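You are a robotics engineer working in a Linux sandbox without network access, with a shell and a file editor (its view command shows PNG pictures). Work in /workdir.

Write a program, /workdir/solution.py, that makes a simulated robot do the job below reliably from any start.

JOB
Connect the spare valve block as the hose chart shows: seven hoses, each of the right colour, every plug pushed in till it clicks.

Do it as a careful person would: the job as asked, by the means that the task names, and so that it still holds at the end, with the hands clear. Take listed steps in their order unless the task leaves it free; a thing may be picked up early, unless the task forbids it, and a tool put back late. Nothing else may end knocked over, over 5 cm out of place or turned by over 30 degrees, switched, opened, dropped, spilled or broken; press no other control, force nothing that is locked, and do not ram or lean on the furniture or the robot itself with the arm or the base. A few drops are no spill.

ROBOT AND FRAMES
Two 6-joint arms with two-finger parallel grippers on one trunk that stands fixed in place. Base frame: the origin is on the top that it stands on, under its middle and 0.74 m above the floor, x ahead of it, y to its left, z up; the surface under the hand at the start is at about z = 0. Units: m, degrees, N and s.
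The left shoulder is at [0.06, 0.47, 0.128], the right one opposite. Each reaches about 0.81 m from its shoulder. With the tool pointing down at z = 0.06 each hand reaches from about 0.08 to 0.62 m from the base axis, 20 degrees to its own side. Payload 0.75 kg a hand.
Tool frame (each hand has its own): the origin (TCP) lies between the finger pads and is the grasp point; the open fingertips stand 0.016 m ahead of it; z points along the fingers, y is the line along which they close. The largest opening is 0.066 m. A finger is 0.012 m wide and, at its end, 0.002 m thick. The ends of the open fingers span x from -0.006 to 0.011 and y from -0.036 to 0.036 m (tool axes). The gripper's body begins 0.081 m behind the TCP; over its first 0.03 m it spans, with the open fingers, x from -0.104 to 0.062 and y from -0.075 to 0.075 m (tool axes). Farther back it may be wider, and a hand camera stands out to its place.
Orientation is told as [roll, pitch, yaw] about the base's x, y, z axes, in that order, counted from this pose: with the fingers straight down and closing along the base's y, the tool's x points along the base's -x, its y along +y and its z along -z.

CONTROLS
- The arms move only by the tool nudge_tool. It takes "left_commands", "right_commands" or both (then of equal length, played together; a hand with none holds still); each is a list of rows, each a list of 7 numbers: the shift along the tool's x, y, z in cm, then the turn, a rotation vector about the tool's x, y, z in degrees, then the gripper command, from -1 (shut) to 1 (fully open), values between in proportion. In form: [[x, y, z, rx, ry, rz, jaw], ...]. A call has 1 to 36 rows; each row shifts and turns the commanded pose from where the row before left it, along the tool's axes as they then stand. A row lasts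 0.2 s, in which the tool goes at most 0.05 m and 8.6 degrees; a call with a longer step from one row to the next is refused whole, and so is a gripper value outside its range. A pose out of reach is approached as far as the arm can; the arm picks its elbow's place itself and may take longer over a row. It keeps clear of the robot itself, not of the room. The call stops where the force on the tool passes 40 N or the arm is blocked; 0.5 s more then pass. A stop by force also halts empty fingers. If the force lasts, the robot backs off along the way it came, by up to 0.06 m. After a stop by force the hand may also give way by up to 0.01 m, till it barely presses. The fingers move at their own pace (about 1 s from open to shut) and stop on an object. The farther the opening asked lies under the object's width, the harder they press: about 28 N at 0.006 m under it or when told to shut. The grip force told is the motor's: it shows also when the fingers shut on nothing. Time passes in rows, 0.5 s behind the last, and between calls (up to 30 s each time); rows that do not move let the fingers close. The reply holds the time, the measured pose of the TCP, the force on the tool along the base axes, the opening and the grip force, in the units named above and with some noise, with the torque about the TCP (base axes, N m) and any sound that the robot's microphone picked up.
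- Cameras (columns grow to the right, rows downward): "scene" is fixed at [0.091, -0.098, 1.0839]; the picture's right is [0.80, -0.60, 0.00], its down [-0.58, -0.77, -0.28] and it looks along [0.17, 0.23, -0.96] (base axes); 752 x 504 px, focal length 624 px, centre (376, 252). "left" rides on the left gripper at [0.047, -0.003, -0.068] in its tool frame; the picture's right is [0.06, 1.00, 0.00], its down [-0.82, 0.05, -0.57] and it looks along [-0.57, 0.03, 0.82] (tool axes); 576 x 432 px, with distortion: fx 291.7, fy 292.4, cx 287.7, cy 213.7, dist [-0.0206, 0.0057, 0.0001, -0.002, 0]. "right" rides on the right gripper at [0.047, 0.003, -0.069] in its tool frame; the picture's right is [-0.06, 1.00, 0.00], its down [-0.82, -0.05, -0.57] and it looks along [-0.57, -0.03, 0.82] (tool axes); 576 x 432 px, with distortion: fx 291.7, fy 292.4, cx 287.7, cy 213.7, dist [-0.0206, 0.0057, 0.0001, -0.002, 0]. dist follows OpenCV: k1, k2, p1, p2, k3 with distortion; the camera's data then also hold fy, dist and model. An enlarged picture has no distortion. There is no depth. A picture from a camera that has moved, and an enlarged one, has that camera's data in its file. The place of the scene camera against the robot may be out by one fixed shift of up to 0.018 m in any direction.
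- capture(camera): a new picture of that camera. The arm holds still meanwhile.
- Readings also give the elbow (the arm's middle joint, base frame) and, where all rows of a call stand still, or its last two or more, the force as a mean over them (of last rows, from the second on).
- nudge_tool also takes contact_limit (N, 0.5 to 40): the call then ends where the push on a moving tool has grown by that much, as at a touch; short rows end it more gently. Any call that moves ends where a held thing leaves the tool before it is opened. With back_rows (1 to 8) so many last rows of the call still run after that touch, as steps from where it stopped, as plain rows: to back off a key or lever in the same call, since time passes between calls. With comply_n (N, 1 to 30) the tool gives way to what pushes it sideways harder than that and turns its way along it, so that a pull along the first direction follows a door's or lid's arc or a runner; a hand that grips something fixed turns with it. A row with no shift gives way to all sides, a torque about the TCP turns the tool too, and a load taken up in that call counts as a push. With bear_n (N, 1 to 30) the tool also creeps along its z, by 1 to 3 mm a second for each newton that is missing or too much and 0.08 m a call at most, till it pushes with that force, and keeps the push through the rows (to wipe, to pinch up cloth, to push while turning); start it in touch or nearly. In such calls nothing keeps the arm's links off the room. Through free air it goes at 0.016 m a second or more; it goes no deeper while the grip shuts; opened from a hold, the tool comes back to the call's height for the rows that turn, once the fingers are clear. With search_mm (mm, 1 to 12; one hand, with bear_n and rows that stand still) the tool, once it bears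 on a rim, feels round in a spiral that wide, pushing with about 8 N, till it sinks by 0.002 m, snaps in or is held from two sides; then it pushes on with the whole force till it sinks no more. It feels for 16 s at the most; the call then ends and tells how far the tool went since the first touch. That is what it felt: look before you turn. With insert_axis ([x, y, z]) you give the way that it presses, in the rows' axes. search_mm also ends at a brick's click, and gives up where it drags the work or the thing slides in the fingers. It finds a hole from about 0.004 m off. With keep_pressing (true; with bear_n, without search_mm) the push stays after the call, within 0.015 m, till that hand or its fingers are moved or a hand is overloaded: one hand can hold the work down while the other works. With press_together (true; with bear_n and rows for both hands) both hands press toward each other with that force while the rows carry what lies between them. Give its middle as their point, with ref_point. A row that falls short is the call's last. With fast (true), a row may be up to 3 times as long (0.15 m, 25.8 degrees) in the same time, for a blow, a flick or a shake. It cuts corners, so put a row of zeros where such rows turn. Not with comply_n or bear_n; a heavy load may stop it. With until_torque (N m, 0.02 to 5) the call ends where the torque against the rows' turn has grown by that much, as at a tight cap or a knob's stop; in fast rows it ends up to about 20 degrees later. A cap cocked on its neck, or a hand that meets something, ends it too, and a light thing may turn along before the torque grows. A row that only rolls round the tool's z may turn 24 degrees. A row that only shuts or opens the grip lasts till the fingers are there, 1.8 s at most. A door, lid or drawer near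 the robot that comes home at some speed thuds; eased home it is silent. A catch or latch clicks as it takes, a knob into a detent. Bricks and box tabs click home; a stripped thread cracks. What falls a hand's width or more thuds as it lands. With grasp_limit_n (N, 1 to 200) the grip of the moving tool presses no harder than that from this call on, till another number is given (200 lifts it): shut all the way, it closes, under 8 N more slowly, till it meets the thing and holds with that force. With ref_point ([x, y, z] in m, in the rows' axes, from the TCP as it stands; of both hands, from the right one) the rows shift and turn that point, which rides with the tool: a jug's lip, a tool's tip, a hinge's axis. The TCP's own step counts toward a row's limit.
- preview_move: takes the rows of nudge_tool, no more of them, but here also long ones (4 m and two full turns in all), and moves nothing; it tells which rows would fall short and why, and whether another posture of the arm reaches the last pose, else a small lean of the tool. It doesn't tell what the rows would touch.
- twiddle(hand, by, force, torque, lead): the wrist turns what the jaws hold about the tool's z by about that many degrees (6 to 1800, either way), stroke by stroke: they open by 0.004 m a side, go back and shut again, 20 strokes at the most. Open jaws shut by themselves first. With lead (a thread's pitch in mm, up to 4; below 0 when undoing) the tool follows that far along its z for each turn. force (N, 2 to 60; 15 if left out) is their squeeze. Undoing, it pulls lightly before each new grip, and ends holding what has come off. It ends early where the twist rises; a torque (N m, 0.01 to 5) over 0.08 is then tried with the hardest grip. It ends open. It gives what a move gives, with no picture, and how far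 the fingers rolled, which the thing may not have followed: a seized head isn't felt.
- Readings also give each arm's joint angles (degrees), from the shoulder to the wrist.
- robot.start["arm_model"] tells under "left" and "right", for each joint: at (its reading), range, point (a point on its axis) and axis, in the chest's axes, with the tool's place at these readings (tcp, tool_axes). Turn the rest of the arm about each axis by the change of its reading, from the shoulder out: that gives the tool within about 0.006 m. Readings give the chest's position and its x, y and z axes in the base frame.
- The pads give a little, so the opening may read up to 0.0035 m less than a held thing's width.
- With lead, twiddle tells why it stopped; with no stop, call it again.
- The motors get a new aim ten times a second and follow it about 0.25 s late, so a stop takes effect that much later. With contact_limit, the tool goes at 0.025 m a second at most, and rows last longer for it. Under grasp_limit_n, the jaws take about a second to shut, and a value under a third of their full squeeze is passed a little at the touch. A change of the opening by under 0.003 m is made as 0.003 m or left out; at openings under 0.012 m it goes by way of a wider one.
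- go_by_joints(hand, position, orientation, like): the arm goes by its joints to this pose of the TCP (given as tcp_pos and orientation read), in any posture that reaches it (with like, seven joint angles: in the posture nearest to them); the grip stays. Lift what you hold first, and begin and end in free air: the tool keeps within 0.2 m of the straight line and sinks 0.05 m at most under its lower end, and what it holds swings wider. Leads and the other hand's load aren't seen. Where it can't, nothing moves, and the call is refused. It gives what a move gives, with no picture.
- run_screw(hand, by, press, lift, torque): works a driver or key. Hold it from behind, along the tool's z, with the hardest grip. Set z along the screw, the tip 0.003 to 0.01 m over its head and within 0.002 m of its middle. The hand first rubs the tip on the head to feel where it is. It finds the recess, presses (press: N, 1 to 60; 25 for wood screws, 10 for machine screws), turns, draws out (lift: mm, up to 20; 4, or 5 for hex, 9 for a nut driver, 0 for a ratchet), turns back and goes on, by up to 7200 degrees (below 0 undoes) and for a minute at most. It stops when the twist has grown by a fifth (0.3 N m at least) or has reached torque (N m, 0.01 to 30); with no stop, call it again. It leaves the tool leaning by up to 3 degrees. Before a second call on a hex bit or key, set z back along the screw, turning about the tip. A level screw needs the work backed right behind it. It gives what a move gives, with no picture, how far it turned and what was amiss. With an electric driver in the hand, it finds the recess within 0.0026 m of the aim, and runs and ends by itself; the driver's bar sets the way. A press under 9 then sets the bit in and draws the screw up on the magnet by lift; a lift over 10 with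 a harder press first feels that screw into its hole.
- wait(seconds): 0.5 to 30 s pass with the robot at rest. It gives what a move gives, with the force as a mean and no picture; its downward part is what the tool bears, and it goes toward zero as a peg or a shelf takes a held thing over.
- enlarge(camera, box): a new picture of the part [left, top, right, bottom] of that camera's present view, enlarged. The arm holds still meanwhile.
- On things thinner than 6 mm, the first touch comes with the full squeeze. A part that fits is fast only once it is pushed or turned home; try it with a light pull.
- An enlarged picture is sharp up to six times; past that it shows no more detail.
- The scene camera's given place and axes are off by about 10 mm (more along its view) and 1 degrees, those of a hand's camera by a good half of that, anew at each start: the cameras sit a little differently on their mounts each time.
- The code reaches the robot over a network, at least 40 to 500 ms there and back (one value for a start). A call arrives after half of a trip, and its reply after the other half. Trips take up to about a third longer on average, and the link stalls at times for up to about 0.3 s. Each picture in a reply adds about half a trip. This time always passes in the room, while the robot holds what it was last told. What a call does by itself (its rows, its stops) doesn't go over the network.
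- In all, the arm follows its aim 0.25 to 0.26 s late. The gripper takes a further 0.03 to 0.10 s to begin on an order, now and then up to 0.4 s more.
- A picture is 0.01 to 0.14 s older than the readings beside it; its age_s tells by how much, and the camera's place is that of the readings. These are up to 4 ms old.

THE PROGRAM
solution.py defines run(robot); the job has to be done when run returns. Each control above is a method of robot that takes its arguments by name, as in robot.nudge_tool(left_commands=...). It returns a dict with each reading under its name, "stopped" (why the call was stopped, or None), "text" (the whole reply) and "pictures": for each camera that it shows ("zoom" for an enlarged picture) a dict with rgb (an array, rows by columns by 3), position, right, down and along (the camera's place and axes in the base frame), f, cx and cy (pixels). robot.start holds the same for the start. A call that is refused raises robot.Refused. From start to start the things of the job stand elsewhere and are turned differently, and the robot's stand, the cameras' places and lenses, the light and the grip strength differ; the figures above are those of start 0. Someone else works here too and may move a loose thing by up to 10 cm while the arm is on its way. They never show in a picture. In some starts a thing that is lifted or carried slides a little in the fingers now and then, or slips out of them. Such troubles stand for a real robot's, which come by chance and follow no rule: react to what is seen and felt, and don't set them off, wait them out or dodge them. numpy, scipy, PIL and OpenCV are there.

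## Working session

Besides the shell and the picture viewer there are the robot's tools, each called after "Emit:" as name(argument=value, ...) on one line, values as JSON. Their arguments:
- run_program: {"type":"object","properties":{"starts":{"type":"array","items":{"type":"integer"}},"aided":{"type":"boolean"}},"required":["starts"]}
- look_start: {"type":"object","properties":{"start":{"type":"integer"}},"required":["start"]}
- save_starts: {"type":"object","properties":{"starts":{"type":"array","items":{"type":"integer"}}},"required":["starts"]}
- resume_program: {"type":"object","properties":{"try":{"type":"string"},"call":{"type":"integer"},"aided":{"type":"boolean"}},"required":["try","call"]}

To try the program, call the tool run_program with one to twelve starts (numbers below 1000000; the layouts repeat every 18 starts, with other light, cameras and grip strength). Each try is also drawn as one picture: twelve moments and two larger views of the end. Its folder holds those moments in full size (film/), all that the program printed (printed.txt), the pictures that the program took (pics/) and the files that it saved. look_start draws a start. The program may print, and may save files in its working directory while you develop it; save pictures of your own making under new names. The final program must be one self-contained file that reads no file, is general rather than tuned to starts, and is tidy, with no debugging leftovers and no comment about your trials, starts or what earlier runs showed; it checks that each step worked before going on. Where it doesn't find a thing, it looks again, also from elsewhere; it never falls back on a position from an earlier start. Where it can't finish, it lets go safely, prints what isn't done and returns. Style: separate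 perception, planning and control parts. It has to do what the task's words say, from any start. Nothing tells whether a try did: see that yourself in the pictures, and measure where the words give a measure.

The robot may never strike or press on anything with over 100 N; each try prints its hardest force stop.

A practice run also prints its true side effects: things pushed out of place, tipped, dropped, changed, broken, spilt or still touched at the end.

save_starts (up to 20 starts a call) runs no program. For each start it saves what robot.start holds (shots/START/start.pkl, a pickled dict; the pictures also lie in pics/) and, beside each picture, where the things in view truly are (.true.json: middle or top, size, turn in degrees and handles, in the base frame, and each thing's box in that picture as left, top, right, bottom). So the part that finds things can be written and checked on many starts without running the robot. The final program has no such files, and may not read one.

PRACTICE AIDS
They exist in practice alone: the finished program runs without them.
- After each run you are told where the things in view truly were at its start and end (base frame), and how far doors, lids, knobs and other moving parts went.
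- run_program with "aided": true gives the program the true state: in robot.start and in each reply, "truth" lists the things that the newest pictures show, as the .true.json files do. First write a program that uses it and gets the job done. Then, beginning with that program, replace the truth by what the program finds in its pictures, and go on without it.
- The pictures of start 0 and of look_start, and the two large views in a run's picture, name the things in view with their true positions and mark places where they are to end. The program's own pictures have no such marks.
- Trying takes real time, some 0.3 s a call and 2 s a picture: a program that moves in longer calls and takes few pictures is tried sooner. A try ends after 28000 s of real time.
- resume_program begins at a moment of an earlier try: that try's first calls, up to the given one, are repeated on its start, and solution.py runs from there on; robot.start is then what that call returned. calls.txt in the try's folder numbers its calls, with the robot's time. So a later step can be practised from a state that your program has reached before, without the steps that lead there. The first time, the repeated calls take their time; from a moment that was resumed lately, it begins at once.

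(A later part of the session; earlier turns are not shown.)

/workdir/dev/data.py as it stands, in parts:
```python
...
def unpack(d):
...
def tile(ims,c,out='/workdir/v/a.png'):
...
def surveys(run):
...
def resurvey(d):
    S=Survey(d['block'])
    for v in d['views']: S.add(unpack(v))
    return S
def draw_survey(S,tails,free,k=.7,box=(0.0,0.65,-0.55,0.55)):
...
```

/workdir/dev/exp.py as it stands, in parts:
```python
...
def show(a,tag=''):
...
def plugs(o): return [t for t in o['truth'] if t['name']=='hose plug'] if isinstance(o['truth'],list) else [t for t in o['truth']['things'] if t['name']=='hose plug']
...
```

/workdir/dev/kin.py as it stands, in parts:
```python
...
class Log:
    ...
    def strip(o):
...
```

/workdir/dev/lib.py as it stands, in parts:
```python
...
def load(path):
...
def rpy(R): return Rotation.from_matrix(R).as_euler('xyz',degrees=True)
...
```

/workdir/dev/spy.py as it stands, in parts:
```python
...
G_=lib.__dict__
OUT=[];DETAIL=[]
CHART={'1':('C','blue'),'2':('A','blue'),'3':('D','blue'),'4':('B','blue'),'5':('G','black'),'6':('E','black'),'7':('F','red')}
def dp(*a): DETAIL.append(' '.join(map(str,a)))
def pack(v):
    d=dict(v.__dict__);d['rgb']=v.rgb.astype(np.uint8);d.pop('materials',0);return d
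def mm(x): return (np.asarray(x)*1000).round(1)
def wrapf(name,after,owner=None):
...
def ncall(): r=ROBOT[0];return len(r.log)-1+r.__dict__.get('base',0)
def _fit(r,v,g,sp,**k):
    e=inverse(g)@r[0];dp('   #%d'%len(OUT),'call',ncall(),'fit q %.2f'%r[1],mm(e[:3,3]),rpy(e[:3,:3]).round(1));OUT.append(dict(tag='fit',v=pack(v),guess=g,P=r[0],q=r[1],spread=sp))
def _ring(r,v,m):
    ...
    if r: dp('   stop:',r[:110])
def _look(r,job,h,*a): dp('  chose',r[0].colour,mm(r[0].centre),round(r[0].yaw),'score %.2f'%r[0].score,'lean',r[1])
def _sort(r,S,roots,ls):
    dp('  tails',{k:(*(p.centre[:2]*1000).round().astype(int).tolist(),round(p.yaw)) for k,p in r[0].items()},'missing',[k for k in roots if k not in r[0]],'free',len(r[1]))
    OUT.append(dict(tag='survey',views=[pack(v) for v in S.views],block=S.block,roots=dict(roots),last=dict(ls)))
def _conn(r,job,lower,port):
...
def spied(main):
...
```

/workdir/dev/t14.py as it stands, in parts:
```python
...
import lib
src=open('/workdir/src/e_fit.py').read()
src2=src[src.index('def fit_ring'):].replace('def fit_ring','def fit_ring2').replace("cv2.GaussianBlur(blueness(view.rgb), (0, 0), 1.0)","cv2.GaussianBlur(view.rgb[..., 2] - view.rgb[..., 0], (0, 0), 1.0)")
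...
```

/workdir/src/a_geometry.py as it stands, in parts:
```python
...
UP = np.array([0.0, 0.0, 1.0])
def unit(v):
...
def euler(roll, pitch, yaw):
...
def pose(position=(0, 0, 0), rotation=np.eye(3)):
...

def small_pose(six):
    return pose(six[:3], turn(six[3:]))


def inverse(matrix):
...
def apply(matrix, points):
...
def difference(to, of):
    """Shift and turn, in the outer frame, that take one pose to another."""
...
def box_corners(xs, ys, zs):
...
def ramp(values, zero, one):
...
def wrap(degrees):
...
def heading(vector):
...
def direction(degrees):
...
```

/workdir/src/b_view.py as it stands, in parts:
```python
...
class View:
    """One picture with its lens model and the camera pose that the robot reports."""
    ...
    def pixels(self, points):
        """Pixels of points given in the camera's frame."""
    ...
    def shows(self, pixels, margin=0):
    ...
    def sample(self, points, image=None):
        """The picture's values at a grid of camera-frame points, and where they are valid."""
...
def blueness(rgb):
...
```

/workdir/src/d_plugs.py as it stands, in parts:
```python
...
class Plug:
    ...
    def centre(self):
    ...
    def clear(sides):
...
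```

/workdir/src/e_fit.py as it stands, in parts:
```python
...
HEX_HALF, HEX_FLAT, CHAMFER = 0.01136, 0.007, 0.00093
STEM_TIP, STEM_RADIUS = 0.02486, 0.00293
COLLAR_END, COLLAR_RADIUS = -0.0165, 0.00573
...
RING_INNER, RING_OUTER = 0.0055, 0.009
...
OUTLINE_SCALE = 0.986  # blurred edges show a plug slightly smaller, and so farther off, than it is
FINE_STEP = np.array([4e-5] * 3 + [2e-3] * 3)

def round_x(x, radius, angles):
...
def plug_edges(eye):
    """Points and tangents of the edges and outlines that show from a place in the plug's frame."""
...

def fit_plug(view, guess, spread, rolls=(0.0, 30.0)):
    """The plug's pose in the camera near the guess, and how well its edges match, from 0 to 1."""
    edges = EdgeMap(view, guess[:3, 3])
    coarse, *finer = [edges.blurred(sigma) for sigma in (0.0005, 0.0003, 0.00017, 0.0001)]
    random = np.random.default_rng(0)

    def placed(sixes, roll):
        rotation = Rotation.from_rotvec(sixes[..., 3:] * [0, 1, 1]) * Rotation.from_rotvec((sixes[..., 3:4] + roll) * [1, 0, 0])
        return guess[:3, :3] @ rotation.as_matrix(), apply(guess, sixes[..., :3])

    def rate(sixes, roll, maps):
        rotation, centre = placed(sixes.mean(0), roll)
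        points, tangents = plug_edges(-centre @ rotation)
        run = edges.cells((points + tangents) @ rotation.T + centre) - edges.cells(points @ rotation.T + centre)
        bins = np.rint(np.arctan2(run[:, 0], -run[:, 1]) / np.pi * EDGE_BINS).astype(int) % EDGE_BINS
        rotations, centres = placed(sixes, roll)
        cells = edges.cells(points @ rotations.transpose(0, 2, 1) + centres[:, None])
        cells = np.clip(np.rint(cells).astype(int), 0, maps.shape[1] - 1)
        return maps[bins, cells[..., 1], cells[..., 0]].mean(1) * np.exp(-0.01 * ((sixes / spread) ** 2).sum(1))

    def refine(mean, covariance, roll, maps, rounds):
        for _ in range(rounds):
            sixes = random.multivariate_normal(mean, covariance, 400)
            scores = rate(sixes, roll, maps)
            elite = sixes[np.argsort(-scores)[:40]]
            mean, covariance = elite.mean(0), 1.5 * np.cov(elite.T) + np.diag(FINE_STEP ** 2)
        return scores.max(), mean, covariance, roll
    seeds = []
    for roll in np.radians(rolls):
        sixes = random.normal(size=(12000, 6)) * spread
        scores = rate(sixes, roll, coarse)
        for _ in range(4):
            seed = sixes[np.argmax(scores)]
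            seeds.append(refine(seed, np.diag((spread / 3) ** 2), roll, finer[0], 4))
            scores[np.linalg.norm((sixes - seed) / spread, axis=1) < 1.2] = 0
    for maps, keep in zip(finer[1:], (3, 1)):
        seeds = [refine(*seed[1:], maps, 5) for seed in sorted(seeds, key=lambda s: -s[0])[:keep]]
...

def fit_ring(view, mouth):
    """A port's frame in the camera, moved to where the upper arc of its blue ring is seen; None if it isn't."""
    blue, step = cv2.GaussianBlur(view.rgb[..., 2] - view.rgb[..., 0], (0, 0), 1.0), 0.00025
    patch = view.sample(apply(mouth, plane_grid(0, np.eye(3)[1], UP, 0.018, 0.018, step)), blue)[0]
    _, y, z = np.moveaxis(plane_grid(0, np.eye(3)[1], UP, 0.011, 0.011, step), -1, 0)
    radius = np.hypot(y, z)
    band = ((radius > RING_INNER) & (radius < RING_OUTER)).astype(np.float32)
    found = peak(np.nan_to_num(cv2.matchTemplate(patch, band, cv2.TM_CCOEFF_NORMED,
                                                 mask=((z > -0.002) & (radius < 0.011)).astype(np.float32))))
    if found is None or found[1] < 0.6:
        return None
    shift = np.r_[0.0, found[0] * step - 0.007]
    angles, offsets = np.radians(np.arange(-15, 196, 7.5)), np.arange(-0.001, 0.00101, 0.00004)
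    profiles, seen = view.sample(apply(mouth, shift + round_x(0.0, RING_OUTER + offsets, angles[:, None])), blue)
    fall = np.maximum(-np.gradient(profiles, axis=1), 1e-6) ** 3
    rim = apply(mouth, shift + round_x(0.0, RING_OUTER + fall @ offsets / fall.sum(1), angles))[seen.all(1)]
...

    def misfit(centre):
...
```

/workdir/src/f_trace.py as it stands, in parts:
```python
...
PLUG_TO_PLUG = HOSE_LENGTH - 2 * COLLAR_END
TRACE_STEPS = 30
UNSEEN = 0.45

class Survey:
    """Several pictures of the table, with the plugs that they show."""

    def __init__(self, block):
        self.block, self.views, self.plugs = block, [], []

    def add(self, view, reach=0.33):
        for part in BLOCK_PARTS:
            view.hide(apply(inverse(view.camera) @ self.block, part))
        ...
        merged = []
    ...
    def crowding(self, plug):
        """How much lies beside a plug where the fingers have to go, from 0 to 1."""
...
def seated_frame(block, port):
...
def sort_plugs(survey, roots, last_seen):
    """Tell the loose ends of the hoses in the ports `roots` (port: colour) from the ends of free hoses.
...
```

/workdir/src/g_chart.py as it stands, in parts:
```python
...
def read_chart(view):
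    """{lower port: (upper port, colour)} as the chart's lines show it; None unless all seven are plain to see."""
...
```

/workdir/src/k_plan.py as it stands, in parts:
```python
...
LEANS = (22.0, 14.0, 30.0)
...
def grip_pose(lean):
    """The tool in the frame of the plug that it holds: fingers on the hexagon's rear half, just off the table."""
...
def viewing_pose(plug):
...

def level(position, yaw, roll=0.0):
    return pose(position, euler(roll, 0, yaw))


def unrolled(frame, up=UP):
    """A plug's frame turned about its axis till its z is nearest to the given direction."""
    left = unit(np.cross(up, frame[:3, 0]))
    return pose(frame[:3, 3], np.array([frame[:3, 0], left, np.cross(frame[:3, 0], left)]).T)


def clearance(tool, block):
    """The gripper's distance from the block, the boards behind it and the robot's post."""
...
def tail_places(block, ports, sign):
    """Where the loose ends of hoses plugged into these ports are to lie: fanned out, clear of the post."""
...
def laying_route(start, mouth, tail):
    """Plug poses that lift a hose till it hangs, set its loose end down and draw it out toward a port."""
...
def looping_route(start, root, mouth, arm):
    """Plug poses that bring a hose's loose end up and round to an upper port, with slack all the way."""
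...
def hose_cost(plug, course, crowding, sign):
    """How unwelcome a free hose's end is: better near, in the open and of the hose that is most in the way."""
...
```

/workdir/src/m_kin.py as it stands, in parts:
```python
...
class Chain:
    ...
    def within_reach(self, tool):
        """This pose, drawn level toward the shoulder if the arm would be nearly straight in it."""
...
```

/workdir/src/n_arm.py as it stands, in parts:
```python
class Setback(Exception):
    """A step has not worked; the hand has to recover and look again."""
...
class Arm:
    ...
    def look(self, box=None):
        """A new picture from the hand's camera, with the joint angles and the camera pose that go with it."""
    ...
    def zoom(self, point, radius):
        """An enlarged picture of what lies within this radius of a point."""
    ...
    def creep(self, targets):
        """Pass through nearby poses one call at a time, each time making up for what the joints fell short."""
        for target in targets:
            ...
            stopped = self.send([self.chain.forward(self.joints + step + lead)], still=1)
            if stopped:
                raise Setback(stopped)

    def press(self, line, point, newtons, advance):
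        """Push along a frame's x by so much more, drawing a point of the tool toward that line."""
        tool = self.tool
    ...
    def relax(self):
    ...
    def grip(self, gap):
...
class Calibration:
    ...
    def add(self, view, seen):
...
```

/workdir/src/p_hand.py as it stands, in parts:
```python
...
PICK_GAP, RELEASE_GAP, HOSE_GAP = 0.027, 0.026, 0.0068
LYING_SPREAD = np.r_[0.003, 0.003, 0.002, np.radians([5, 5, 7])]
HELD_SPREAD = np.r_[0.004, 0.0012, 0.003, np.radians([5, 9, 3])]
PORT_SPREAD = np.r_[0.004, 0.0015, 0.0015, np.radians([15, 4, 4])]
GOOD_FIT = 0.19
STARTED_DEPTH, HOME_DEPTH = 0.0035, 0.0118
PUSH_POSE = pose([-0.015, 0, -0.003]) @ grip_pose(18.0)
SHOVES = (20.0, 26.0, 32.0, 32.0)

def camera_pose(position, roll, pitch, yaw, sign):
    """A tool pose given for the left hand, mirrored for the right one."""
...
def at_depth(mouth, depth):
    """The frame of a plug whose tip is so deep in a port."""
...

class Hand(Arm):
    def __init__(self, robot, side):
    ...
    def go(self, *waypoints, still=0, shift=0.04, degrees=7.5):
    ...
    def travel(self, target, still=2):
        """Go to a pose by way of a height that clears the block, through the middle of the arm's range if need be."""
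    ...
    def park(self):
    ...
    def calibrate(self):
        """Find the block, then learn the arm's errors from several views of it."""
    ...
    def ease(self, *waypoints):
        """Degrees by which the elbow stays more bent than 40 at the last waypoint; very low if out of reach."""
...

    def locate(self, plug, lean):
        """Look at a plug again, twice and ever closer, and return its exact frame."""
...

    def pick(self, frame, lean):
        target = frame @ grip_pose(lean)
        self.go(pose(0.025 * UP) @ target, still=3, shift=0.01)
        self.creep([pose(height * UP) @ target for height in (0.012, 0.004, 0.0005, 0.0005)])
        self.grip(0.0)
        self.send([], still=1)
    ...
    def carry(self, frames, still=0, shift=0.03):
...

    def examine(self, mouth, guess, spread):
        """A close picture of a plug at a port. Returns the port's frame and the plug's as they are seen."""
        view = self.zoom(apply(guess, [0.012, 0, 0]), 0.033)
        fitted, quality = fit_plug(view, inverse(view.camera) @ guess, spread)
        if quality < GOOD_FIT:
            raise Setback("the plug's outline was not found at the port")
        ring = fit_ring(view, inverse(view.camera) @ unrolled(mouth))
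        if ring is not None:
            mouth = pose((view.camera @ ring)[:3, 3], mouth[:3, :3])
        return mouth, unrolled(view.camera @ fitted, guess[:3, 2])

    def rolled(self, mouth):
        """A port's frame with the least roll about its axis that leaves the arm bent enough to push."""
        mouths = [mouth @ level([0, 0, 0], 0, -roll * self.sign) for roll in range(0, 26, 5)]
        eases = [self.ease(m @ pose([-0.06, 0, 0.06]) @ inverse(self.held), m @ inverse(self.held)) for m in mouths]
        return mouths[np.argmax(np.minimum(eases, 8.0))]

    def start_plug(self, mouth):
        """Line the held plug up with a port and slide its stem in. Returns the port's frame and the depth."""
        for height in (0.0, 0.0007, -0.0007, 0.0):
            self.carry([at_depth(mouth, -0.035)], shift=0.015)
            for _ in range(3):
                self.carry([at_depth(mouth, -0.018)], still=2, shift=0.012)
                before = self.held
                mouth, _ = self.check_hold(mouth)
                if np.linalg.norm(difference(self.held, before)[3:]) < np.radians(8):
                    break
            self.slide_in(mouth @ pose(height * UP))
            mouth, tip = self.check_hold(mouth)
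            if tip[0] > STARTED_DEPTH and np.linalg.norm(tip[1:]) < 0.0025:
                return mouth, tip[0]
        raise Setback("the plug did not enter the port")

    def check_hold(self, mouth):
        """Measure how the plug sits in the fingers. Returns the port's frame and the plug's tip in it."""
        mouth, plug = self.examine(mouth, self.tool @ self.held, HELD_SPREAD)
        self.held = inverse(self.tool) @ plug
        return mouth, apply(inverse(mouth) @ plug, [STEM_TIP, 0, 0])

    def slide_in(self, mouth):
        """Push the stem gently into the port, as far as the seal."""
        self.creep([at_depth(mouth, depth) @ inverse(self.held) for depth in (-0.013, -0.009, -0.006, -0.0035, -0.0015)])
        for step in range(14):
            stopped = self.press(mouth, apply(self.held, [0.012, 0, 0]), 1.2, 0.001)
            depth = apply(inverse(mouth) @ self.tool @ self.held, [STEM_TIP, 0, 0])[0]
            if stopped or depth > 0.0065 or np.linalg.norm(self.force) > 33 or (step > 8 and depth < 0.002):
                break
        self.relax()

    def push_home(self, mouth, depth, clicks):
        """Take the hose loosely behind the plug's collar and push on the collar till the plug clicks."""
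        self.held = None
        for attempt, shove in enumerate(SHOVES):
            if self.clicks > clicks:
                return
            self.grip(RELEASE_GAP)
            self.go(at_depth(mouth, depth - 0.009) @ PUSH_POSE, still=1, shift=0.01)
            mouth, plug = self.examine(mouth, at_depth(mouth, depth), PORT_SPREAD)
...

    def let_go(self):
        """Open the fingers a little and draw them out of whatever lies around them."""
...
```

View /workdir/v/a.png

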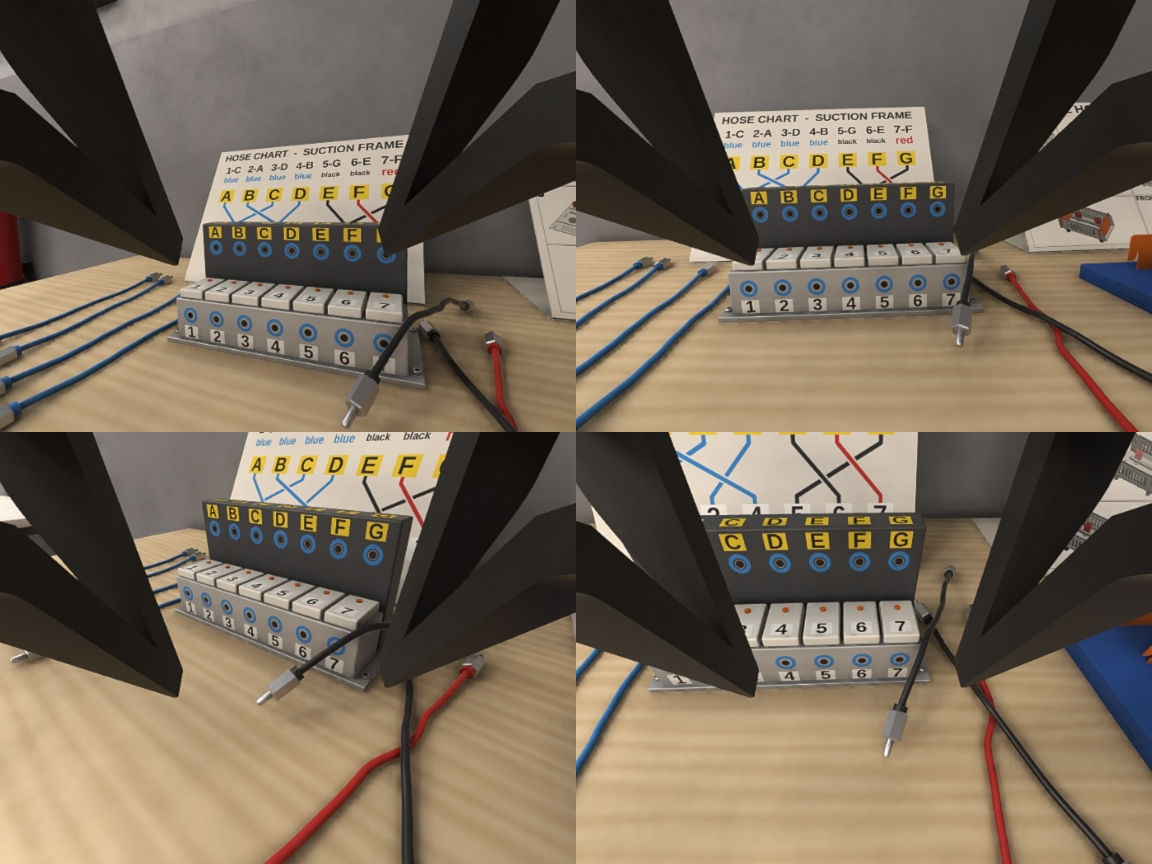

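```bash
cd /workdir && cat > dev/t19.py <<'E'
from data import *
D=surveys('029_start8');ims=[]
for i in (4,5,9,10):
    d=D[i];S=resurvey(d);t,f=sort_plugs(S,d['roots'],d['last'])
    print(i,list(d['roots']),[(p.colour,(p.centre[:2]*1000).round(),round(p.yaw),round(p.score,2)) for p in S.plugs if p.centre[1]<-0.02 and p.score>0.55],[(p.centre[:2]*1000).round() for p,c in f])
    ims.append(draw_survey(S,t,f,1.0,(0.05,0.65,-0.42,0.1)))
tile(ims,2)
E
cd dev; python t19.py; grep -h "creep err" ../runs/029_start*/detail.txt | python -c "
import sys,re,numpy as np
E=np.array([[float(x) for x in re.findall(r'-?\d+\.?\d*',l)[:3]] for l in sys.stdin]);n=np.linalg.norm(E,axis=1);print(len(n),np.percentile(n,[50,90,99,100]))"
```

```text
4 ['2', '3', '4'] [('red', array([ 216., -163.]), 172, 0.89), ('black', array([ 236., -241.]), -158, 0.55)] [array([314., 308.]), array([ 216., -163.])]
5 ['1', '2', '3', '4'] [('red', array([ 226., -161.]), 165, 0.9), ('black', array([ 245., -241.]), -165, 0.87), ('red', array([ 497., -221.]), -8, 0.84), ('black', array([ 362., -103.]), 158, 0.76), ('black', array([ 512., -161.]), 15, 0.59)] [array([ 226., -161.]), array([ 245., -241.]), array([ 497., -221.]), array([ 362., -103.])]
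9 ['1', '2', '3', '4', '5'] [('red', array([ 225., -161.]), 165, 0.91), ('red', array([ 497., -220.]), -8, 0.84), ('black', array([131., -71.]), 180, 0.83), ('black', array([ 591., -214.]), -30, 0.76), ('black', array([ 357., -101.]), 158, 0.75), ('black', array([361., -79.]), 172, 0.68), ('black', array([391., -28.]), 7, 0.67), ('black', array([   1., -367.]), -8, 0.59), ('blue', array([ 227., -356.]), 68, 0.56), ('blue', array([ 235., -445.]), -68, 0.55)] [array([ 225., -161.]), array([ 497., -220.]), array([ 591., -214.]), array([395., 124.]), array([ 357., -101.])]
10 ['1', '2', '3', '4', '5'] [('red', array([ 225., -160.]), 165, 0.88), ('red', array([ 499., -221.]), -8, 0.84), ('black', array([129., -70.]), 180, 0.82), ('black', array([ 359., -102.]), 158, 0.76)] [array([ 225., -160.]), array([ 499., -221.]), array([ 359., -102.])]
249 [1.70293864 4.00199922 6.64031939 8.52408353]
```

View /workdir/v/a.png

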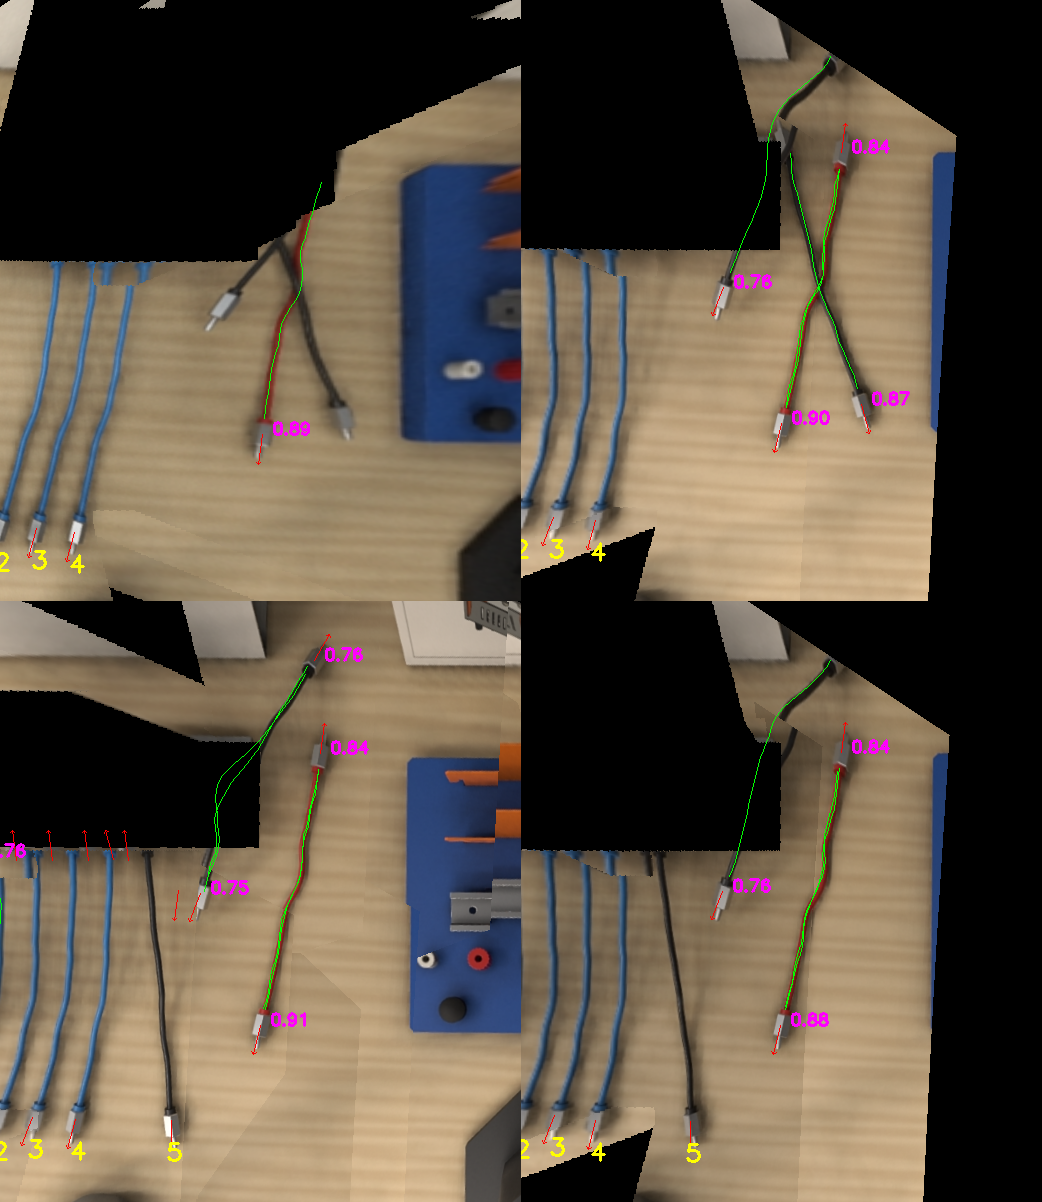

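```bash
cd /workdir && python - <<'E'
import re
def sub(f,a,b,n=1):
    s=open('src/'+f).read();assert s.count(a)>=1,(f,a);open('src/'+f,'w').write(s.replace(a,b) if n==0 else s.replace(a,b,n))
# fit: hidden stem
sub('e_fit.py','''def fit_plug(view, guess, spread, rolls=(0.0, 30.0)):
    """The plug's pose in the camera near the guess, and how well its edges match, from 0 to 1."""''','''def fit_plug(view, guess, spread, sunk=0.0):
    """The pose in the camera of a plug near the guess, its stem so far in a port, and how well it matches (0 to 1)."""''')
sub('e_fit.py','''        points, tangents = plug_edges(-centre @ rotation)
''','''        points, tangents = plug_edges(-centre @ rotation)
        points, tangents = (part[points[:, 0] <= STEM_TIP - sunk] for part in (points, tangents))
''')
sub('e_fit.py',"for roll in np.radians(rolls):","for roll in np.radians([0.0, 30.0]):")
s=open('src/e_fit.py').read()
s+='''

def port_is_empty(view, mouth):
    """Whether the port with this frame in the camera shows the whole of its blue ring."""
    mouth = fit_ring(view, mouth)
    if mouth is None:
        return False
    radii, angles = np.array([[0.7], [1.2]]) * RING_OUTER, np.radians(np.arange(0, 360, 15))
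    (ring, face), seen = view.sample(apply(mouth, round_x(0.0, radii, angles)), blueness(view.rgb))
    return bool(seen.all() and ring.min() > (np.median(ring) + np.median(face)) / 2)
'''
open('src/e_fit.py','w').write(s)
# survey: seated plugs
sub('f_trace.py','''    def __init__(self, block):
        self.block, self.views, self.plugs = block, [], []
''','''    def __init__(self, block, filled):
        self.block, self.views, self.plugs = block, [], []
        self.solids = BLOCK_PARTS + [SEATED_PLUG + PORTS[port] for port in filled]
''')
sub('f_trace.py',"for part in BLOCK_PARTS:","for part in self.solids:")
sub('f_trace.py',"TRACE_STEPS = 30\n","SEATED_PLUG = box_corners((-0.03, 0.0), (-0.009, 0.009), (-0.009, 0.009))\nTRACE_STEPS = 30\n")
sub('f_trace.py','"""Several pictures of the table, with the plugs that they show."""','"""Several pictures of the table, with the plugs that they show outside the filled ports."""')
E
sed -n 1,12p src/f_trace.py
```

```text
# ----------------------------------------------------------------------------
# Perception: following hoses across several pictures
# ----------------------------------------------------------------------------

PLUG_TO_PLUG = HOSE_LENGTH - 2 * COLLAR_END
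SEATED_PLUG = box_corners((-0.03, 0.0), (-0.009, 0.009), (-0.009, 0.009))
TRACE_STEPS = 30
UNSEEN = 0.45


class Survey:
    """Several pictures of the table, with the plugs that they show outside the filled ports."""
```

```bash
cd /workdir && python - <<'E'
def sub(f,a,b):
    s=open('src/'+f).read();assert s.count(a)==1,(f,a,s.count(a));open('src/'+f,'w').write(s.replace(a,b))
sub('e_fit.py','''def fit_ring(view, mouth):''','''def fit_loose_plug(view, flat):
    """The frame of a plug that seemed to lie flat on the table, though it may be raised along the line of sight."""
    ray = view.camera[:3, 3] - flat[:3, 3]
    best, quality = fit_plug(view, inverse(view.camera) @ flat, LYING_SPREAD)
    for height in (0.008, 0.018, 0.028, 0.04):
        raised = fit_plug(view, inverse(view.camera) @ pose(ray * height / ray[2]) @ flat, RAISED_SPREAD)
        if raised[1] > max(quality + 0.03, GOOD_FIT):
            best, quality = raised
    frame = unrolled(view.camera @ best)
    return frame if quality > GOOD_FIT and frame[2, 3] > PLUG_HEIGHT + 0.005 else flat


def fit_ring(view, mouth):''')
sub('e_fit.py','''FINE_STEP =''','''LYING_SPREAD = np.r_[0.003, 0.003, 0.002, np.radians([5, 5, 7])]
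RAISED_SPREAD = np.r_[0.003, 0.002, 0.003, np.radians([10, 14, 7])]
HELD_SPREAD = np.r_[0.004, 0.0012, 0.003, np.radians([5, 9, 3])]
PORT_SPREAD = np.r_[0.004, 0.0015, 0.0015, np.radians([15, 4, 4])]
GOOD_FIT = 0.19
FINE_STEP =''')
un='''def unrolled(frame, up=UP):
    """A plug's frame turned about its axis till its z is nearest to the given direction."""
    left = unit(np.cross(up, frame[:3, 0]))
    return pose(frame[:3, 3], np.array([frame[:3, 0], left, np.cross(frame[:3, 0], left)]).T)


'''
lv='''def level(position, yaw, roll=0.0):
    return pose(position, euler(roll, 0, yaw))


'''
sub('k_plan.py',un,'');sub('k_plan.py',lv,'')
sub('a_geometry.py','def small_pose(six):',lv+un.replace("A plug's frame turned about its axis","A frame turned about its x")+'def small_pose(six):')
sub('p_hand.py','''LYING_SPREAD = np.r_[0.003, 0.003, 0.002, np.radians([5, 5, 7])]
HELD_SPREAD = np.r_[0.004, 0.0012, 0.003, np.radians([5, 9, 3])]
PORT_SPREAD = np.r_[0.004, 0.0015, 0.0015, np.radians([15, 4, 4])]
GOOD_FIT = 0.19
''','')
s=open('src/p_hand.py').read()
a=s.index('    def locate(');b=s.index('    def pick(')
s=s[:a]+'''    def chart_views(self):
        for position, *angles in CHART_VIEWS:
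            target = self.block @ camera_pose(position, *angles, self.sign)
            if self.ease(target) > -20:
                self.travel(target)
                yield self.look()

    def sight(self, plug, filled):
        """Look at a plug again from above, in case it has been moved or is off the table. Returns its frame."""
        self.travel(self.chain.within_reach(viewing_pose(plug.frame)))
        near = Survey(self.block, filled)
        near.add(self.look(), 0.2)
        offsets = [np.linalg.norm(p.centre - plug.centre) + 0.0004 * abs(wrap(p.yaw - plug.yaw))
                   if p.colour == plug.colour and p.score > 0.6 else np.inf for p in near.plugs]
        if min(offsets, default=np.inf) > 0.03:
            raise Setback("the plug is no longer where it was seen")
        plug = near.plugs[int(np.argmin(offsets))]
        return fit_loose_plug(self.zoom(plug.centre, 0.04), plug.frame)

    def locate(self, frame, lean):
        """Look at a plug from just above the grip. Returns its exact frame."""
        self.jaw = 2 * PICK_GAP / FULL_GAP - 1
        self.go(pose(0.045 * UP) @ frame @ grip_pose(lean), still=2)
        view = self.zoom(frame[:3, 3], 0.035)
        fitted, quality = fit_plug(view, inverse(view.camera) @ frame, LYING_SPREAD)
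        if quality < GOOD_FIT:
            raise Setback("the plug's outline was not found")
        frame = unrolled(view.camera @ fitted)
        if frame[2, 3] < PLUG_HEIGHT + 0.003:
            return level(np.r_[frame[:2, 3], max(frame[2, 3], PLUG_HEIGHT)], heading(frame[:3, 0]))
        return frame

'''+s[b:]
a=s.index('    def examine(');b=s.index('    def rolled(')
s=s[:a]+'''    def examine(self, mouth, guess, spread):
        """A close picture of a plug at a port. Returns the port's frame and the plug's as they are seen."""
        view = self.zoom(apply(guess, [0.012, 0, 0]), 0.033)
        port = inverse(view.camera) @ unrolled(mouth)
        if self.held is None and port_is_empty(view, port):
            raise FellOut("the plug is not in the port")
        fitted, quality = fit_plug(view, inverse(view.camera) @ guess, spread, max(0.0, depth_in(mouth, guess)))
        if quality < GOOD_FIT:
            raise Setback("the plug's outline was not found at the port")
        ring = fit_ring(view, port)
        if ring is not None:
            mouth = pose((view.camera @ ring)[:3, 3], mouth[:3, :3])
        return mouth, unrolled(view.camera @ fitted, guess[:3, 2])

'''+s[b:]
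a=s.index('    def start_plug(');b=s.index('    def let_go(')
s=s[:a]+'''    def start_plug(self, mouth):
        """Line the held plug up with a port and slide its stem in. Returns the port's frame and the depth."""
        clicks = self.clicks
        for height in (0.0, 0.0007, -0.0007, 0.0):
            self.carry([at_depth(mouth, -0.035)], shift=0.015)
            for _ in range(3):
                self.carry([at_depth(mouth, -0.018)], still=2, shift=0.012)
                before = self.held
                mouth, _ = self.check_hold(mouth)
                if np.linalg.norm(difference(self.held, before)[3:]) < np.radians(8):
                    break
            self.slide_in(mouth @ pose(height * UP))
            if self.clicks > clicks:
                return mouth, HOME_DEPTH
            mouth, plug = self.check_hold(mouth)
            off_axis = np.linalg.norm(apply(inverse(mouth) @ plug, [HEX_HALF, 0, 0])[1:])
            if depth_in(mouth, plug) > STARTED_DEPTH and off_axis < 0.0025:
                return mouth, depth_in(mouth, plug)
        raise Setback("the plug did not enter the port")

    def check_hold(self, mouth):
        """Measure how the plug sits in the fingers. Returns the port's frame and the plug's."""
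        if self.gap < 0.009:
            raise Setback("the plug has left the fingers")
        mouth, plug = self.examine(mouth, self.tool @ self.held, HELD_SPREAD)
        self.held = inverse(self.tool) @ plug
        return mouth, plug

    def slide_in(self, mouth):
        """Push the stem gently into the port, as far as the seal."""
        stopped = self.creep([at_depth(mouth, d) @ inverse(self.held) for d in (-0.013, -0.009, -0.006, -0.0035, -0.0015)])
        for step in range(0 if stopped else 14):
            stopped = self.press(mouth, apply(self.held, [0.012, 0, 0]), 1.2, 0.001)
            depth = depth_in(mouth, self.tool @ self.held)
            if stopped or depth > 0.0065 or np.linalg.norm(self.force) > 33 or (step > 8 and depth < 0.002):
                break
        self.relax()

    def push_home(self, mouth, depth, clicks):
        """Take the hose loosely behind the plug's collar and push on the collar till the plug clicks."""
        self.held = None
        for attempt, shove in enumerate(SHOVES):
            if self.clicks > clicks:
                return
            self.grip(RELEASE_GAP)
            self.go(at_depth(mouth, depth - 0.009) @ PUSH_POSE, still=1, shift=0.01)
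            mouth, plug = self.examine(mouth, at_depth(mouth, depth), PORT_SPREAD)
            depth = depth_in(mouth, plug)
            if depth > HOME_DEPTH and attempt > 1:
                return
            collar = apply(plug, [COLLAR_END, 0, 0])
            contact = pose(collar, mouth[:3, :3]) @ pose([-COLLAR_END, 0, 0]) @ PUSH_POSE
            self.creep([pose(-0.005 * mouth[:3, 0]) @ contact])
            self.grip(HOSE_GAP)
            self.creep([pose(-back * mouth[:3, 0]) @ contact for back in (0.002, 0.0)])
            point = apply(inverse(self.tool), collar) * [1, 0, 1]
            for step in range(8):
                stopped = self.press(mouth, point, 3.5, 0.0)
                if stopped or self.clicks > clicks or (step > 1 and np.linalg.norm(self.force) > 26):
                    break
            if not stopped and self.clicks == clicks:
                self.press(mouth, point, shove, 0.003)
            self.relax()
        if self.clicks == clicks:
            raise Setback("the plug did not click home")

'''+s[b:]
s=s.replace('''        self.creep([pose(height * UP) @ target for height in (0.012, 0.004, 0.0005, 0.0005)])
''','''        stopped = self.creep([pose(height * UP) @ target for height in (0.012, 0.004, 0.0005, 0.0005)])
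        if stopped or np.linalg.norm(difference(self.tool, target)[:3]) > 0.006:
            raise Setback("the fingers did not get down beside the plug")
''')
s=s.replace('''class Hand(Arm):''','''def depth_in(mouth, plug):
    return apply(inverse(mouth) @ plug, [STEM_TIP, 0, 0])[0]


class FellOut(Setback):
    """A plug that had been started in a port is no longer in it."""


class Hand(Arm):''')
s=s.replace('''SHOVES =''','''CHART_VIEWS = (([-0.07, 0.08, 0.27], 0, -48, -12), ([-0.11, 0.02, 0.28], 0, -48, 0), ([-0.1, 0.17, 0.26], 0, -52, -25))
SHOVES =''')
open('src/p_hand.py','w').write(s)
sub('n_arm.py','''            if stopped:
                raise Setback(stopped)

    def press''','''            if stopped:
                return stopped
        return None

    def press''')
sub('n_arm.py','''each time making up for what the joints fell short."""''','''making up for what the joints fell short; as `send`."""''')
E
cat > src/r_job.py <<'E'
# ----------------------------------------------------------------------------
# The job
# ----------------------------------------------------------------------------

HOSE_VIEWS = ([(0.25, 0.16), (0.26, 0.29)], [(0.27, 0.42)], [(0.2, 0.23), (0.4, 0.24), (0.4, 0.37)], [(0.3, 0.53), (0.26, 0.03)])
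TAIL_VIEWS = ([(0.23, 0.12), (0.23, 0.23)], [(0.28, 0.34), (0.28, 0.01), (0.32, 0.17)])
ATTEMPTS = 4
DOUBTFUL = 2.4


class Job:
    def __init__(self, robot):
        self.robot = robot
        self.hands = [Hand(robot, "left"), Hand(robot, "right")]
        self.active = None
        self.chart = {}
        self.home, self.started = set(), {}
        self.last_seen, self.misses = {}, []

    @property
    def filled(self):
        return self.home | set(self.started)

    def use(self, hand):
        """Make this the working hand, with the other one out of its way."""
        if hand is not self.active:
            next(other for other in self.hands if other is not hand).park()
            self.active = hand
        if hand.block is None:
            hand.calibrate()

    def hand_for(self, lower):
        return self.hands[int(PORTS[lower][1] + PORTS[self.chart[lower][0]][1] < 0)]

    def study_chart(self):
        """Read the chart with one hand's camera, with the other's, or else with the fixed camera."""
        for hand in self.hands:
            try:
                self.use(hand)
                self.chart = next(filter(None, map(read_chart, hand.chart_views())), {})
            except Setback as setback:
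                print(f"looking for the chart: {setback}")
            if self.chart:
                return
        self.active.park()
        self.chart = read_chart(View(self.robot.capture(camera="scene")["pictures"]["scene"])) or {}

    def look_for(self, hand, views, choose):
        """Survey the table, from more places if need be, till a choice can be made among its plugs."""
        survey = Survey(hand.block, self.filled)
        roots = {port: colour for port, (upper, colour) in self.chart.items()
                 if port in self.filled and upper not in self.filled}
        for places in views:
            for place in places:
                hand.survey(survey, *place)
            tails, free = sort_plugs(survey, roots, self.last_seen)
            self.last_seen.update({port: apply(inverse(hand.block), plug.centre) for port, plug in tails.items()})
            cost, plug = min(choose(survey, tails, free), key=lambda option: option[0], default=(np.inf, None))
            if cost < (np.inf if places is views[-1] else 1.2 + 0.6 * views.index(places)):
                return plug
        raise Setback("no plug was found that the hand can take")

    def best_grip(self, hand, frame, route):
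        """Cost and lean of the best way to take a plug that lets the arm go along its route; no lean if there is none."""
        above = hand.chain.within_reach(viewing_pose(frame))
        options = [(DOUBTFUL if clearance(above, hand.block) > 0.006 else np.inf, None)]
        for rank, lean in enumerate(LEANS):
            tool = frame @ grip_pose(lean)
            room = min(clearance(pose(height * UP) @ tool, hand.block) for height in (0.0, 0.045))
            if room > 0.006 and np.isfinite(hand.ease(above, tool, *[f @ grip_pose(lean) for f in route(frame)])):
                options.append((0.1 * rank + 2 * ramp(room, 0.025, 0.006), lean))
        return min(options, key=lambda option: option[0])

    def grip_cost(self, hand, plug, route):
        missed = sum(np.linalg.norm(place - plug.centre) < 0.02 for place in self.misses)
        return self.best_grip(hand, plug.frame, route)[0] + 1.2 * missed

    def fetch_hose(self, hand, port):
        """Take a free hose of the port's colour. Returns the route that lays it out before the port, and the way back."""
        ports = [name for name in self.chart if self.hand_for(name) is hand]
        mouth, tail = hand.mouth(port), tail_places(hand.block, ports, hand.sign)[port]

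        def route(frame):
            return laying_route(frame, mouth, tail)

        def choose(survey, _, free):
            return [(self.grip_cost(hand, plug, route) + hose_cost(plug, course, survey.crowding(plug), hand.sign), plug)
                    for plug, course in free if plug.colour == self.chart[port][1]]
        frame = self.take(hand, self.look_for(hand, HOSE_VIEWS, choose), route)
        way_back = [level(apply(mouth, [-0.11, 0, 0]) * [1, 1, 0] + height * UP, 0.0) for height in (0.05, 0.012)]
        return route(frame), way_back

    def fetch_tail(self, hand, lower):
        """Take the loose end of the hose in a lower port. Returns the route round to its upper port, and the way back."""
        root, mouth = seated_frame(hand.block, lower), hand.mouth(self.chart[lower][0])

        def route(frame):
            return looping_route(frame, root, mouth, hand)

        def choose(_, tails, __):
            return [(self.grip_cost(hand, tails[lower], route), tails[lower])] if lower in tails else []
        frame = self.take(hand, self.look_for(hand, TAIL_VIEWS, choose), route)
        return route(frame), route(frame)[::-1] + [pose(0.005 * UP) @ frame]

    def take(self, hand, plug, route):
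        self.misses.append(plug.centre)
        frame = hand.sight(plug, self.filled)
        lean = self.best_grip(hand, frame, route)[1]
        if lean is None:
            raise Setback("the hand has no room to take the plug")
        frame = hand.locate(frame, lean)
        hand.pick(frame, lean)
        self.misses.pop()
        return frame

    def connect(self, lower, port):
        """One attempt to get a plug of the hose that belongs to a lower port home in one of its two ports."""
        hand, way_back = self.hand_for(lower), []
        try:
            self.use(hand)
            if port in self.started:
                hand.grip(RELEASE_GAP)
                hand.travel(at_depth(self.started[port][0], -0.002) @ PUSH_POSE)
            else:
                route, later = (self.fetch_hose if port == lower else self.fetch_tail)(hand, lower)
                hand.carry(route, still=1)
                way_back, clicks = later, hand.clicks
                self.started[port] = (*hand.start_plug(hand.rolled(hand.mouth(port))), clicks)
            hand.push_home(*self.started[port])
            self.home.add(port)
            del self.started[port]
            hand.let_go()
        except Setback as setback:
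            print(f"port {port}: {setback}")
            if isinstance(setback, FellOut):
                del self.started[port]
            self.recover(hand, way_back)

    def recover(self, hand, way_back):
        """Put down what the hand still holds and lift the hand clear."""
        try:
            if hand.held is not None and hand.gap > 0.009:
                plug = hand.tool @ hand.held
                hand.carry([pose(-0.03 * plug[:3, 0]) @ plug] + way_back, still=1)
        except Setback as setback:
            print(f"putting a plug down: {setback}")
        try:
            hand.let_go()
        except Setback as setback:
            print(f"lifting the hand: {setback}")

    def work(self):
        """Fill the lower row, then the upper one, each hand from the middle of the block outward."""
        lowers = sorted(self.chart, key=lambda name: (self.hands.index(self.hand_for(name)), abs(PORTS[name][1])))
        uppers = sorted(lowers, key=lambda name: (-self.hands.index(self.hand_for(name)), abs(PORTS[self.chart[name][0]][1])))
        for steps in ([(lower, lower) for lower in lowers], [(lower, self.chart[lower][0]) for lower in uppers]):
            for lower, port in steps * 2:
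                for _ in range(ATTEMPTS):
                    if port not in self.home and (port == lower or lower in self.home):
                        self.connect(lower, port)

    def finish(self):
        """Withdraw the working hand and tell what is left undone."""
        for _ in range(2):
            try:
                self.active.park()
                break
            except Setback as setback:
                print(f"withdrawing the hand: {setback}")
                self.recover(self.active, [])
        if not self.chart:
            print("Not done: the hose chart could not be read, so no hose is connected.")
        elif self.home != set(PORTS):
            print("Not done: no plug is home in port " + ", ".join(sorted(set(PORTS) - self.home)) + ".")
        else:
            print("Done: " + ", ".join(f"{lower}-{upper} {colour}" for lower, (upper, colour) in self.chart.items()) + ".")


def run(robot):
    job = Job(robot)
    job.study_chart()
    job.work()
    job.finish()
E
cat > build.py <<'E'
import glob,sys
parts=[open(f).read().strip('\n') for f in sorted(glob.glob('/workdir/src/[a-y]_*.py'))]
head=open('/workdir/src/0_head.txt').read()
open('/workdir/solution.py','w').write(head+'\n\n\n'.join(parts)+'\n')
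E
cat > src/0_head.txt <<'E'
"""Connects the valve block as its hose chart shows.

Each hand finds the block, calibrates itself against it and serves its own side. Every hose is first plugged into its
lower port and laid out on the table; then its loose end is brought round to the upper port. A plug is lined up with
its port by close pictures, slid in, and pushed by its collar till it clicks.
"""

E
python - <<'E'
s=open('/workdir/dev/spy.py').read()
s=s.replace("def _look(r,job,h,*a): dp('  chose',r[0].colour,mm(r[0].centre),round(r[0].yaw),'score %.2f'%r[0].score,'lean',r[1])",
"def _look(r,job,h,*a): dp('  chose',r.colour,mm(r.centre),round(r.yaw),'score %.2f'%r.score)\ndef _loose(r,v,f): dp('  loose',mm(r[:3,3]),rpy(r[:3,:3]).round(),'flat' if r is f else 'RAISED')\ndef _chart(r,v): dp('  chart',r==CHART);OUT.append(dict(tag='chart',v=pack(v)))\nwrapf('fit_loose_plug',_loose);wrapf('read_chart',_chart)")
s=s.replace("def _fit(r,v,g,sp,**k):","def _fit(r,v,g,sp,sunk=0):").replace("OUT.append(dict(tag='fit',v=pack(v),","OUT.append(dict(tag='fit',sunk=sunk,v=packed(v),")
s=s.replace("def mm(x)","_last=[None,None]\ndef packed(v):\n    if _last[0] is not v: _last[:]=[v,pack(v)]\n    return _last[1]\ndef mm(x)")
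s=s.replace("roots=dict(roots),last","solids=S.solids,roots=dict(roots),last")
open('/workdir/dev/spy.py','w').write(s)
s=open('/workdir/dev/data.py').read()
s=s.replace("    S=Survey(d['block'])\n","    S=Survey(d['block'],d['roots']);S.solids=d.get('solids',S.solids)\n")
open('/workdir/dev/data.py','w').write(s)
E
cat > dev/t20.py <<'E'
from data import *
n=0;T=0
for s in (4,8):
  for i,d in enumerate(pickle.load(open(f'/workdir/runs/029_start{s}/data.pkl','rb'))):
    if d['tag']=='fit' and np.allclose(d['spread'],PORT_SPREAD):
        v=unpack(d['v']);m=inverse(v.camera)@unrolled(v.camera@d['guess']@pose([STEM_TIP-0.006,0,0]))
        n+=1;T+=port_is_empty(v,m)
        nb=[port_is_empty(v,m@pose([0,k*PITCH,0])) for k in (-1,1)]
        print(int(nb[0]),int(nb[1]),end=' | ')
print(n,T)
E
cd dev && python t20.py; df -h /workdir | tail -1; du -sh /workdir/runs
```

```text
0 0 | 0 0 | 0 0 | 0 0 | 0 0 | 0 0 | 0 0 | 0 0 | 0 0 | 0 0 | 0 0 | 0 0 | 0 0 | 0 0 | 0 0 | 0 0 | 0 0 | 0 0 | 0 0 | 0 0 | 0 0 | 0 0 | 0 0 | 0 0 | 0 0 | 0 0 | 0 0 | 0 0 | 0 0 | 0 0 | 0 0 | 0 0 | 32 4
/dev/vda        252G  3.8G   78G   5% /
2.4G	/workdir/runs
```

```bash
cd /workdir && cat > dev/t20.py <<'E'
from data import *
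ims=[]
for s in (4,8):
  for i,d in enumerate(pickle.load(open(f'/workdir/runs/029_start{s}/data.pkl','rb'))):
    if d['tag']=='fit' and np.allclose(d['spread'],PORT_SPREAD):
        v=unpack(d['v']);m=inverse(v.camera)@unrolled(v.camera@d['guess']@pose([STEM_TIP-0.006,0,0]))
        if port_is_empty(v,m):
            m=fit_ring(v,m);im=bgr(v)
            P=apply(m,round_x(0.0,np.array([[0.7],[1.2]])*RING_OUTER,np.radians(np.arange(0,360,15))))
            for p in v.pixels(P).reshape(-1,2): cv2.circle(im,tuple(p.astype(int)),2,(0,255,0))
            print(v.sample(P,blueness(v.rgb))[0].round(2))
            ims.append(cv2.resize(im,(480,360)))
tile(ims,2)
E
cd dev && python t20.py
```

```text
[[ 0.01  0.68  0.74  0.81  0.8   0.82  0.85  0.86  0.83  0.83  0.77  0.65  0.01 -0.    0.   -0.   -0.01 -0.01 -0.01  0.    0.    0.    0.01  0.01]
 [-0.18 -0.16 -0.13 -0.11 -0.11 -0.11 -0.12 -0.12 -0.13 -0.14 -0.16 -0.15 -0.15 -0.17 -0.2   0.01  0.    0.03  0.71  0.    0.01  0.   -0.21 -0.19]]
[[ 0.01  0.67  0.75  0.79  0.81  0.86  0.84  0.88  0.81  0.8   0.76  0.64  0.01  0.01  0.02  0.    0.01 -0.    0.01 -0.01 -0.    0.01  0.02  0.01]
 [-0.17 -0.15 -0.13 -0.1  -0.09 -0.08 -0.08 -0.09 -0.11 -0.13 -0.13 -0.12 -0.14 -0.16 -0.2   0.   -0.02 -0.    0.53 -0.    0.01  0.02 -0.19 -0.18]]
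[[ 0.17  0.68  0.77  0.8   0.81  0.85  0.86  0.89  0.87  0.81  0.77  0.7   0.02  0.01  0.01 -0.    0.01 -0.01 -0.    0.   -0.01  0.    0.01  0.  ]
 [-0.17 -0.16 -0.13 -0.1  -0.1  -0.1  -0.09 -0.1  -0.1  -0.12 -0.12 -0.12 -0.14 -0.15 -0.19  0.   -0.01 -0.02 -0.03 -0.02 -0.01 -0.02 -0.18 -0.17]]
[[-0.03  0.55  0.69  0.76  0.77  0.8   0.82  0.81  0.78  0.75  0.7   0.59 -0.03 -0.02 -0.03 -0.03 -0.03 -0.05 -0.06 -0.05 -0.05 -0.05 -0.03 -0.03]
 [-0.21 -0.18 -0.16 -0.13 -0.12 -0.13 -0.12 -0.14 -0.15 -0.17 -0.18 -0.18 -0.19 -0.21 -0.21 -0.02 -0.07 -0.06 -0.09 -0.03 -0.05 -0.21 -0.23 -0.22]]
```

View /workdir/v/a.png

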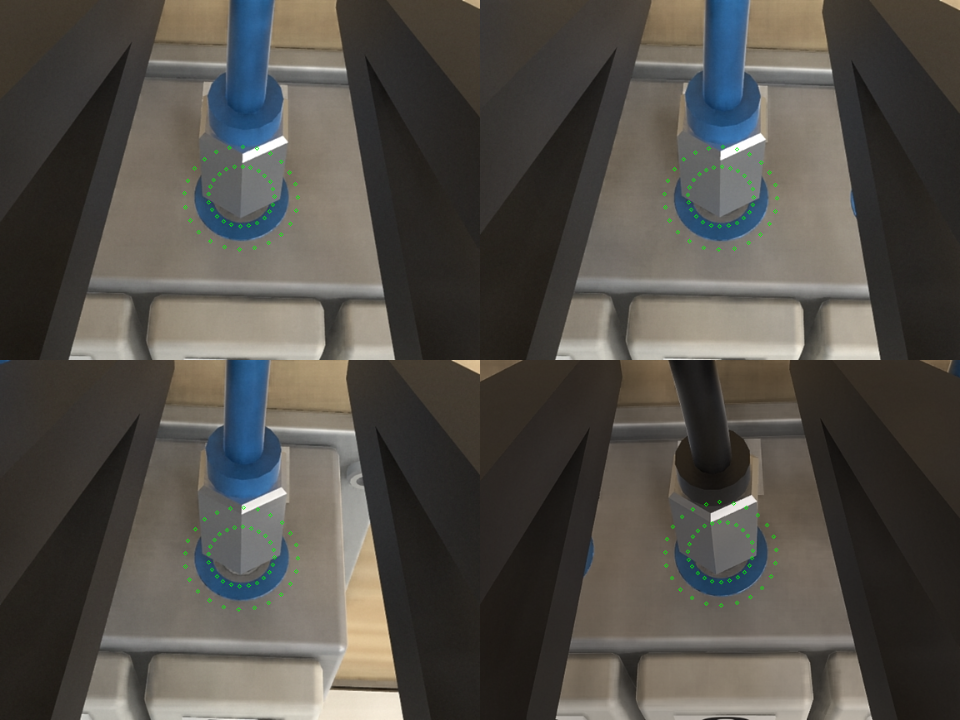

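```bash
cd /workdir && python - <<'E'
s=open('src/e_fit.py').read()
s=s.replace("np.array([[0.7], [1.2]]) * RING_OUTER","np.array([[0.8], [1.2]]) * RING_OUTER").replace("ring.min() > (np.median(ring) + np.median(face)) / 2)","ring.min() > (ring[3:10].mean() + face[3:10].mean()) / 2)")
open('src/e_fit.py','w').write(s)
E
cd dev && python t20.py 2>&1 | tail -1; cd ..; cat > solution.py <<'E'
import sys;sys.path.insert(0,'/workdir/dev')
from spy import *
run=spied(G_['run'])
E
cp solution.py dev/driver.py
```

```text
ValueError: max() iterable argument is empty
```

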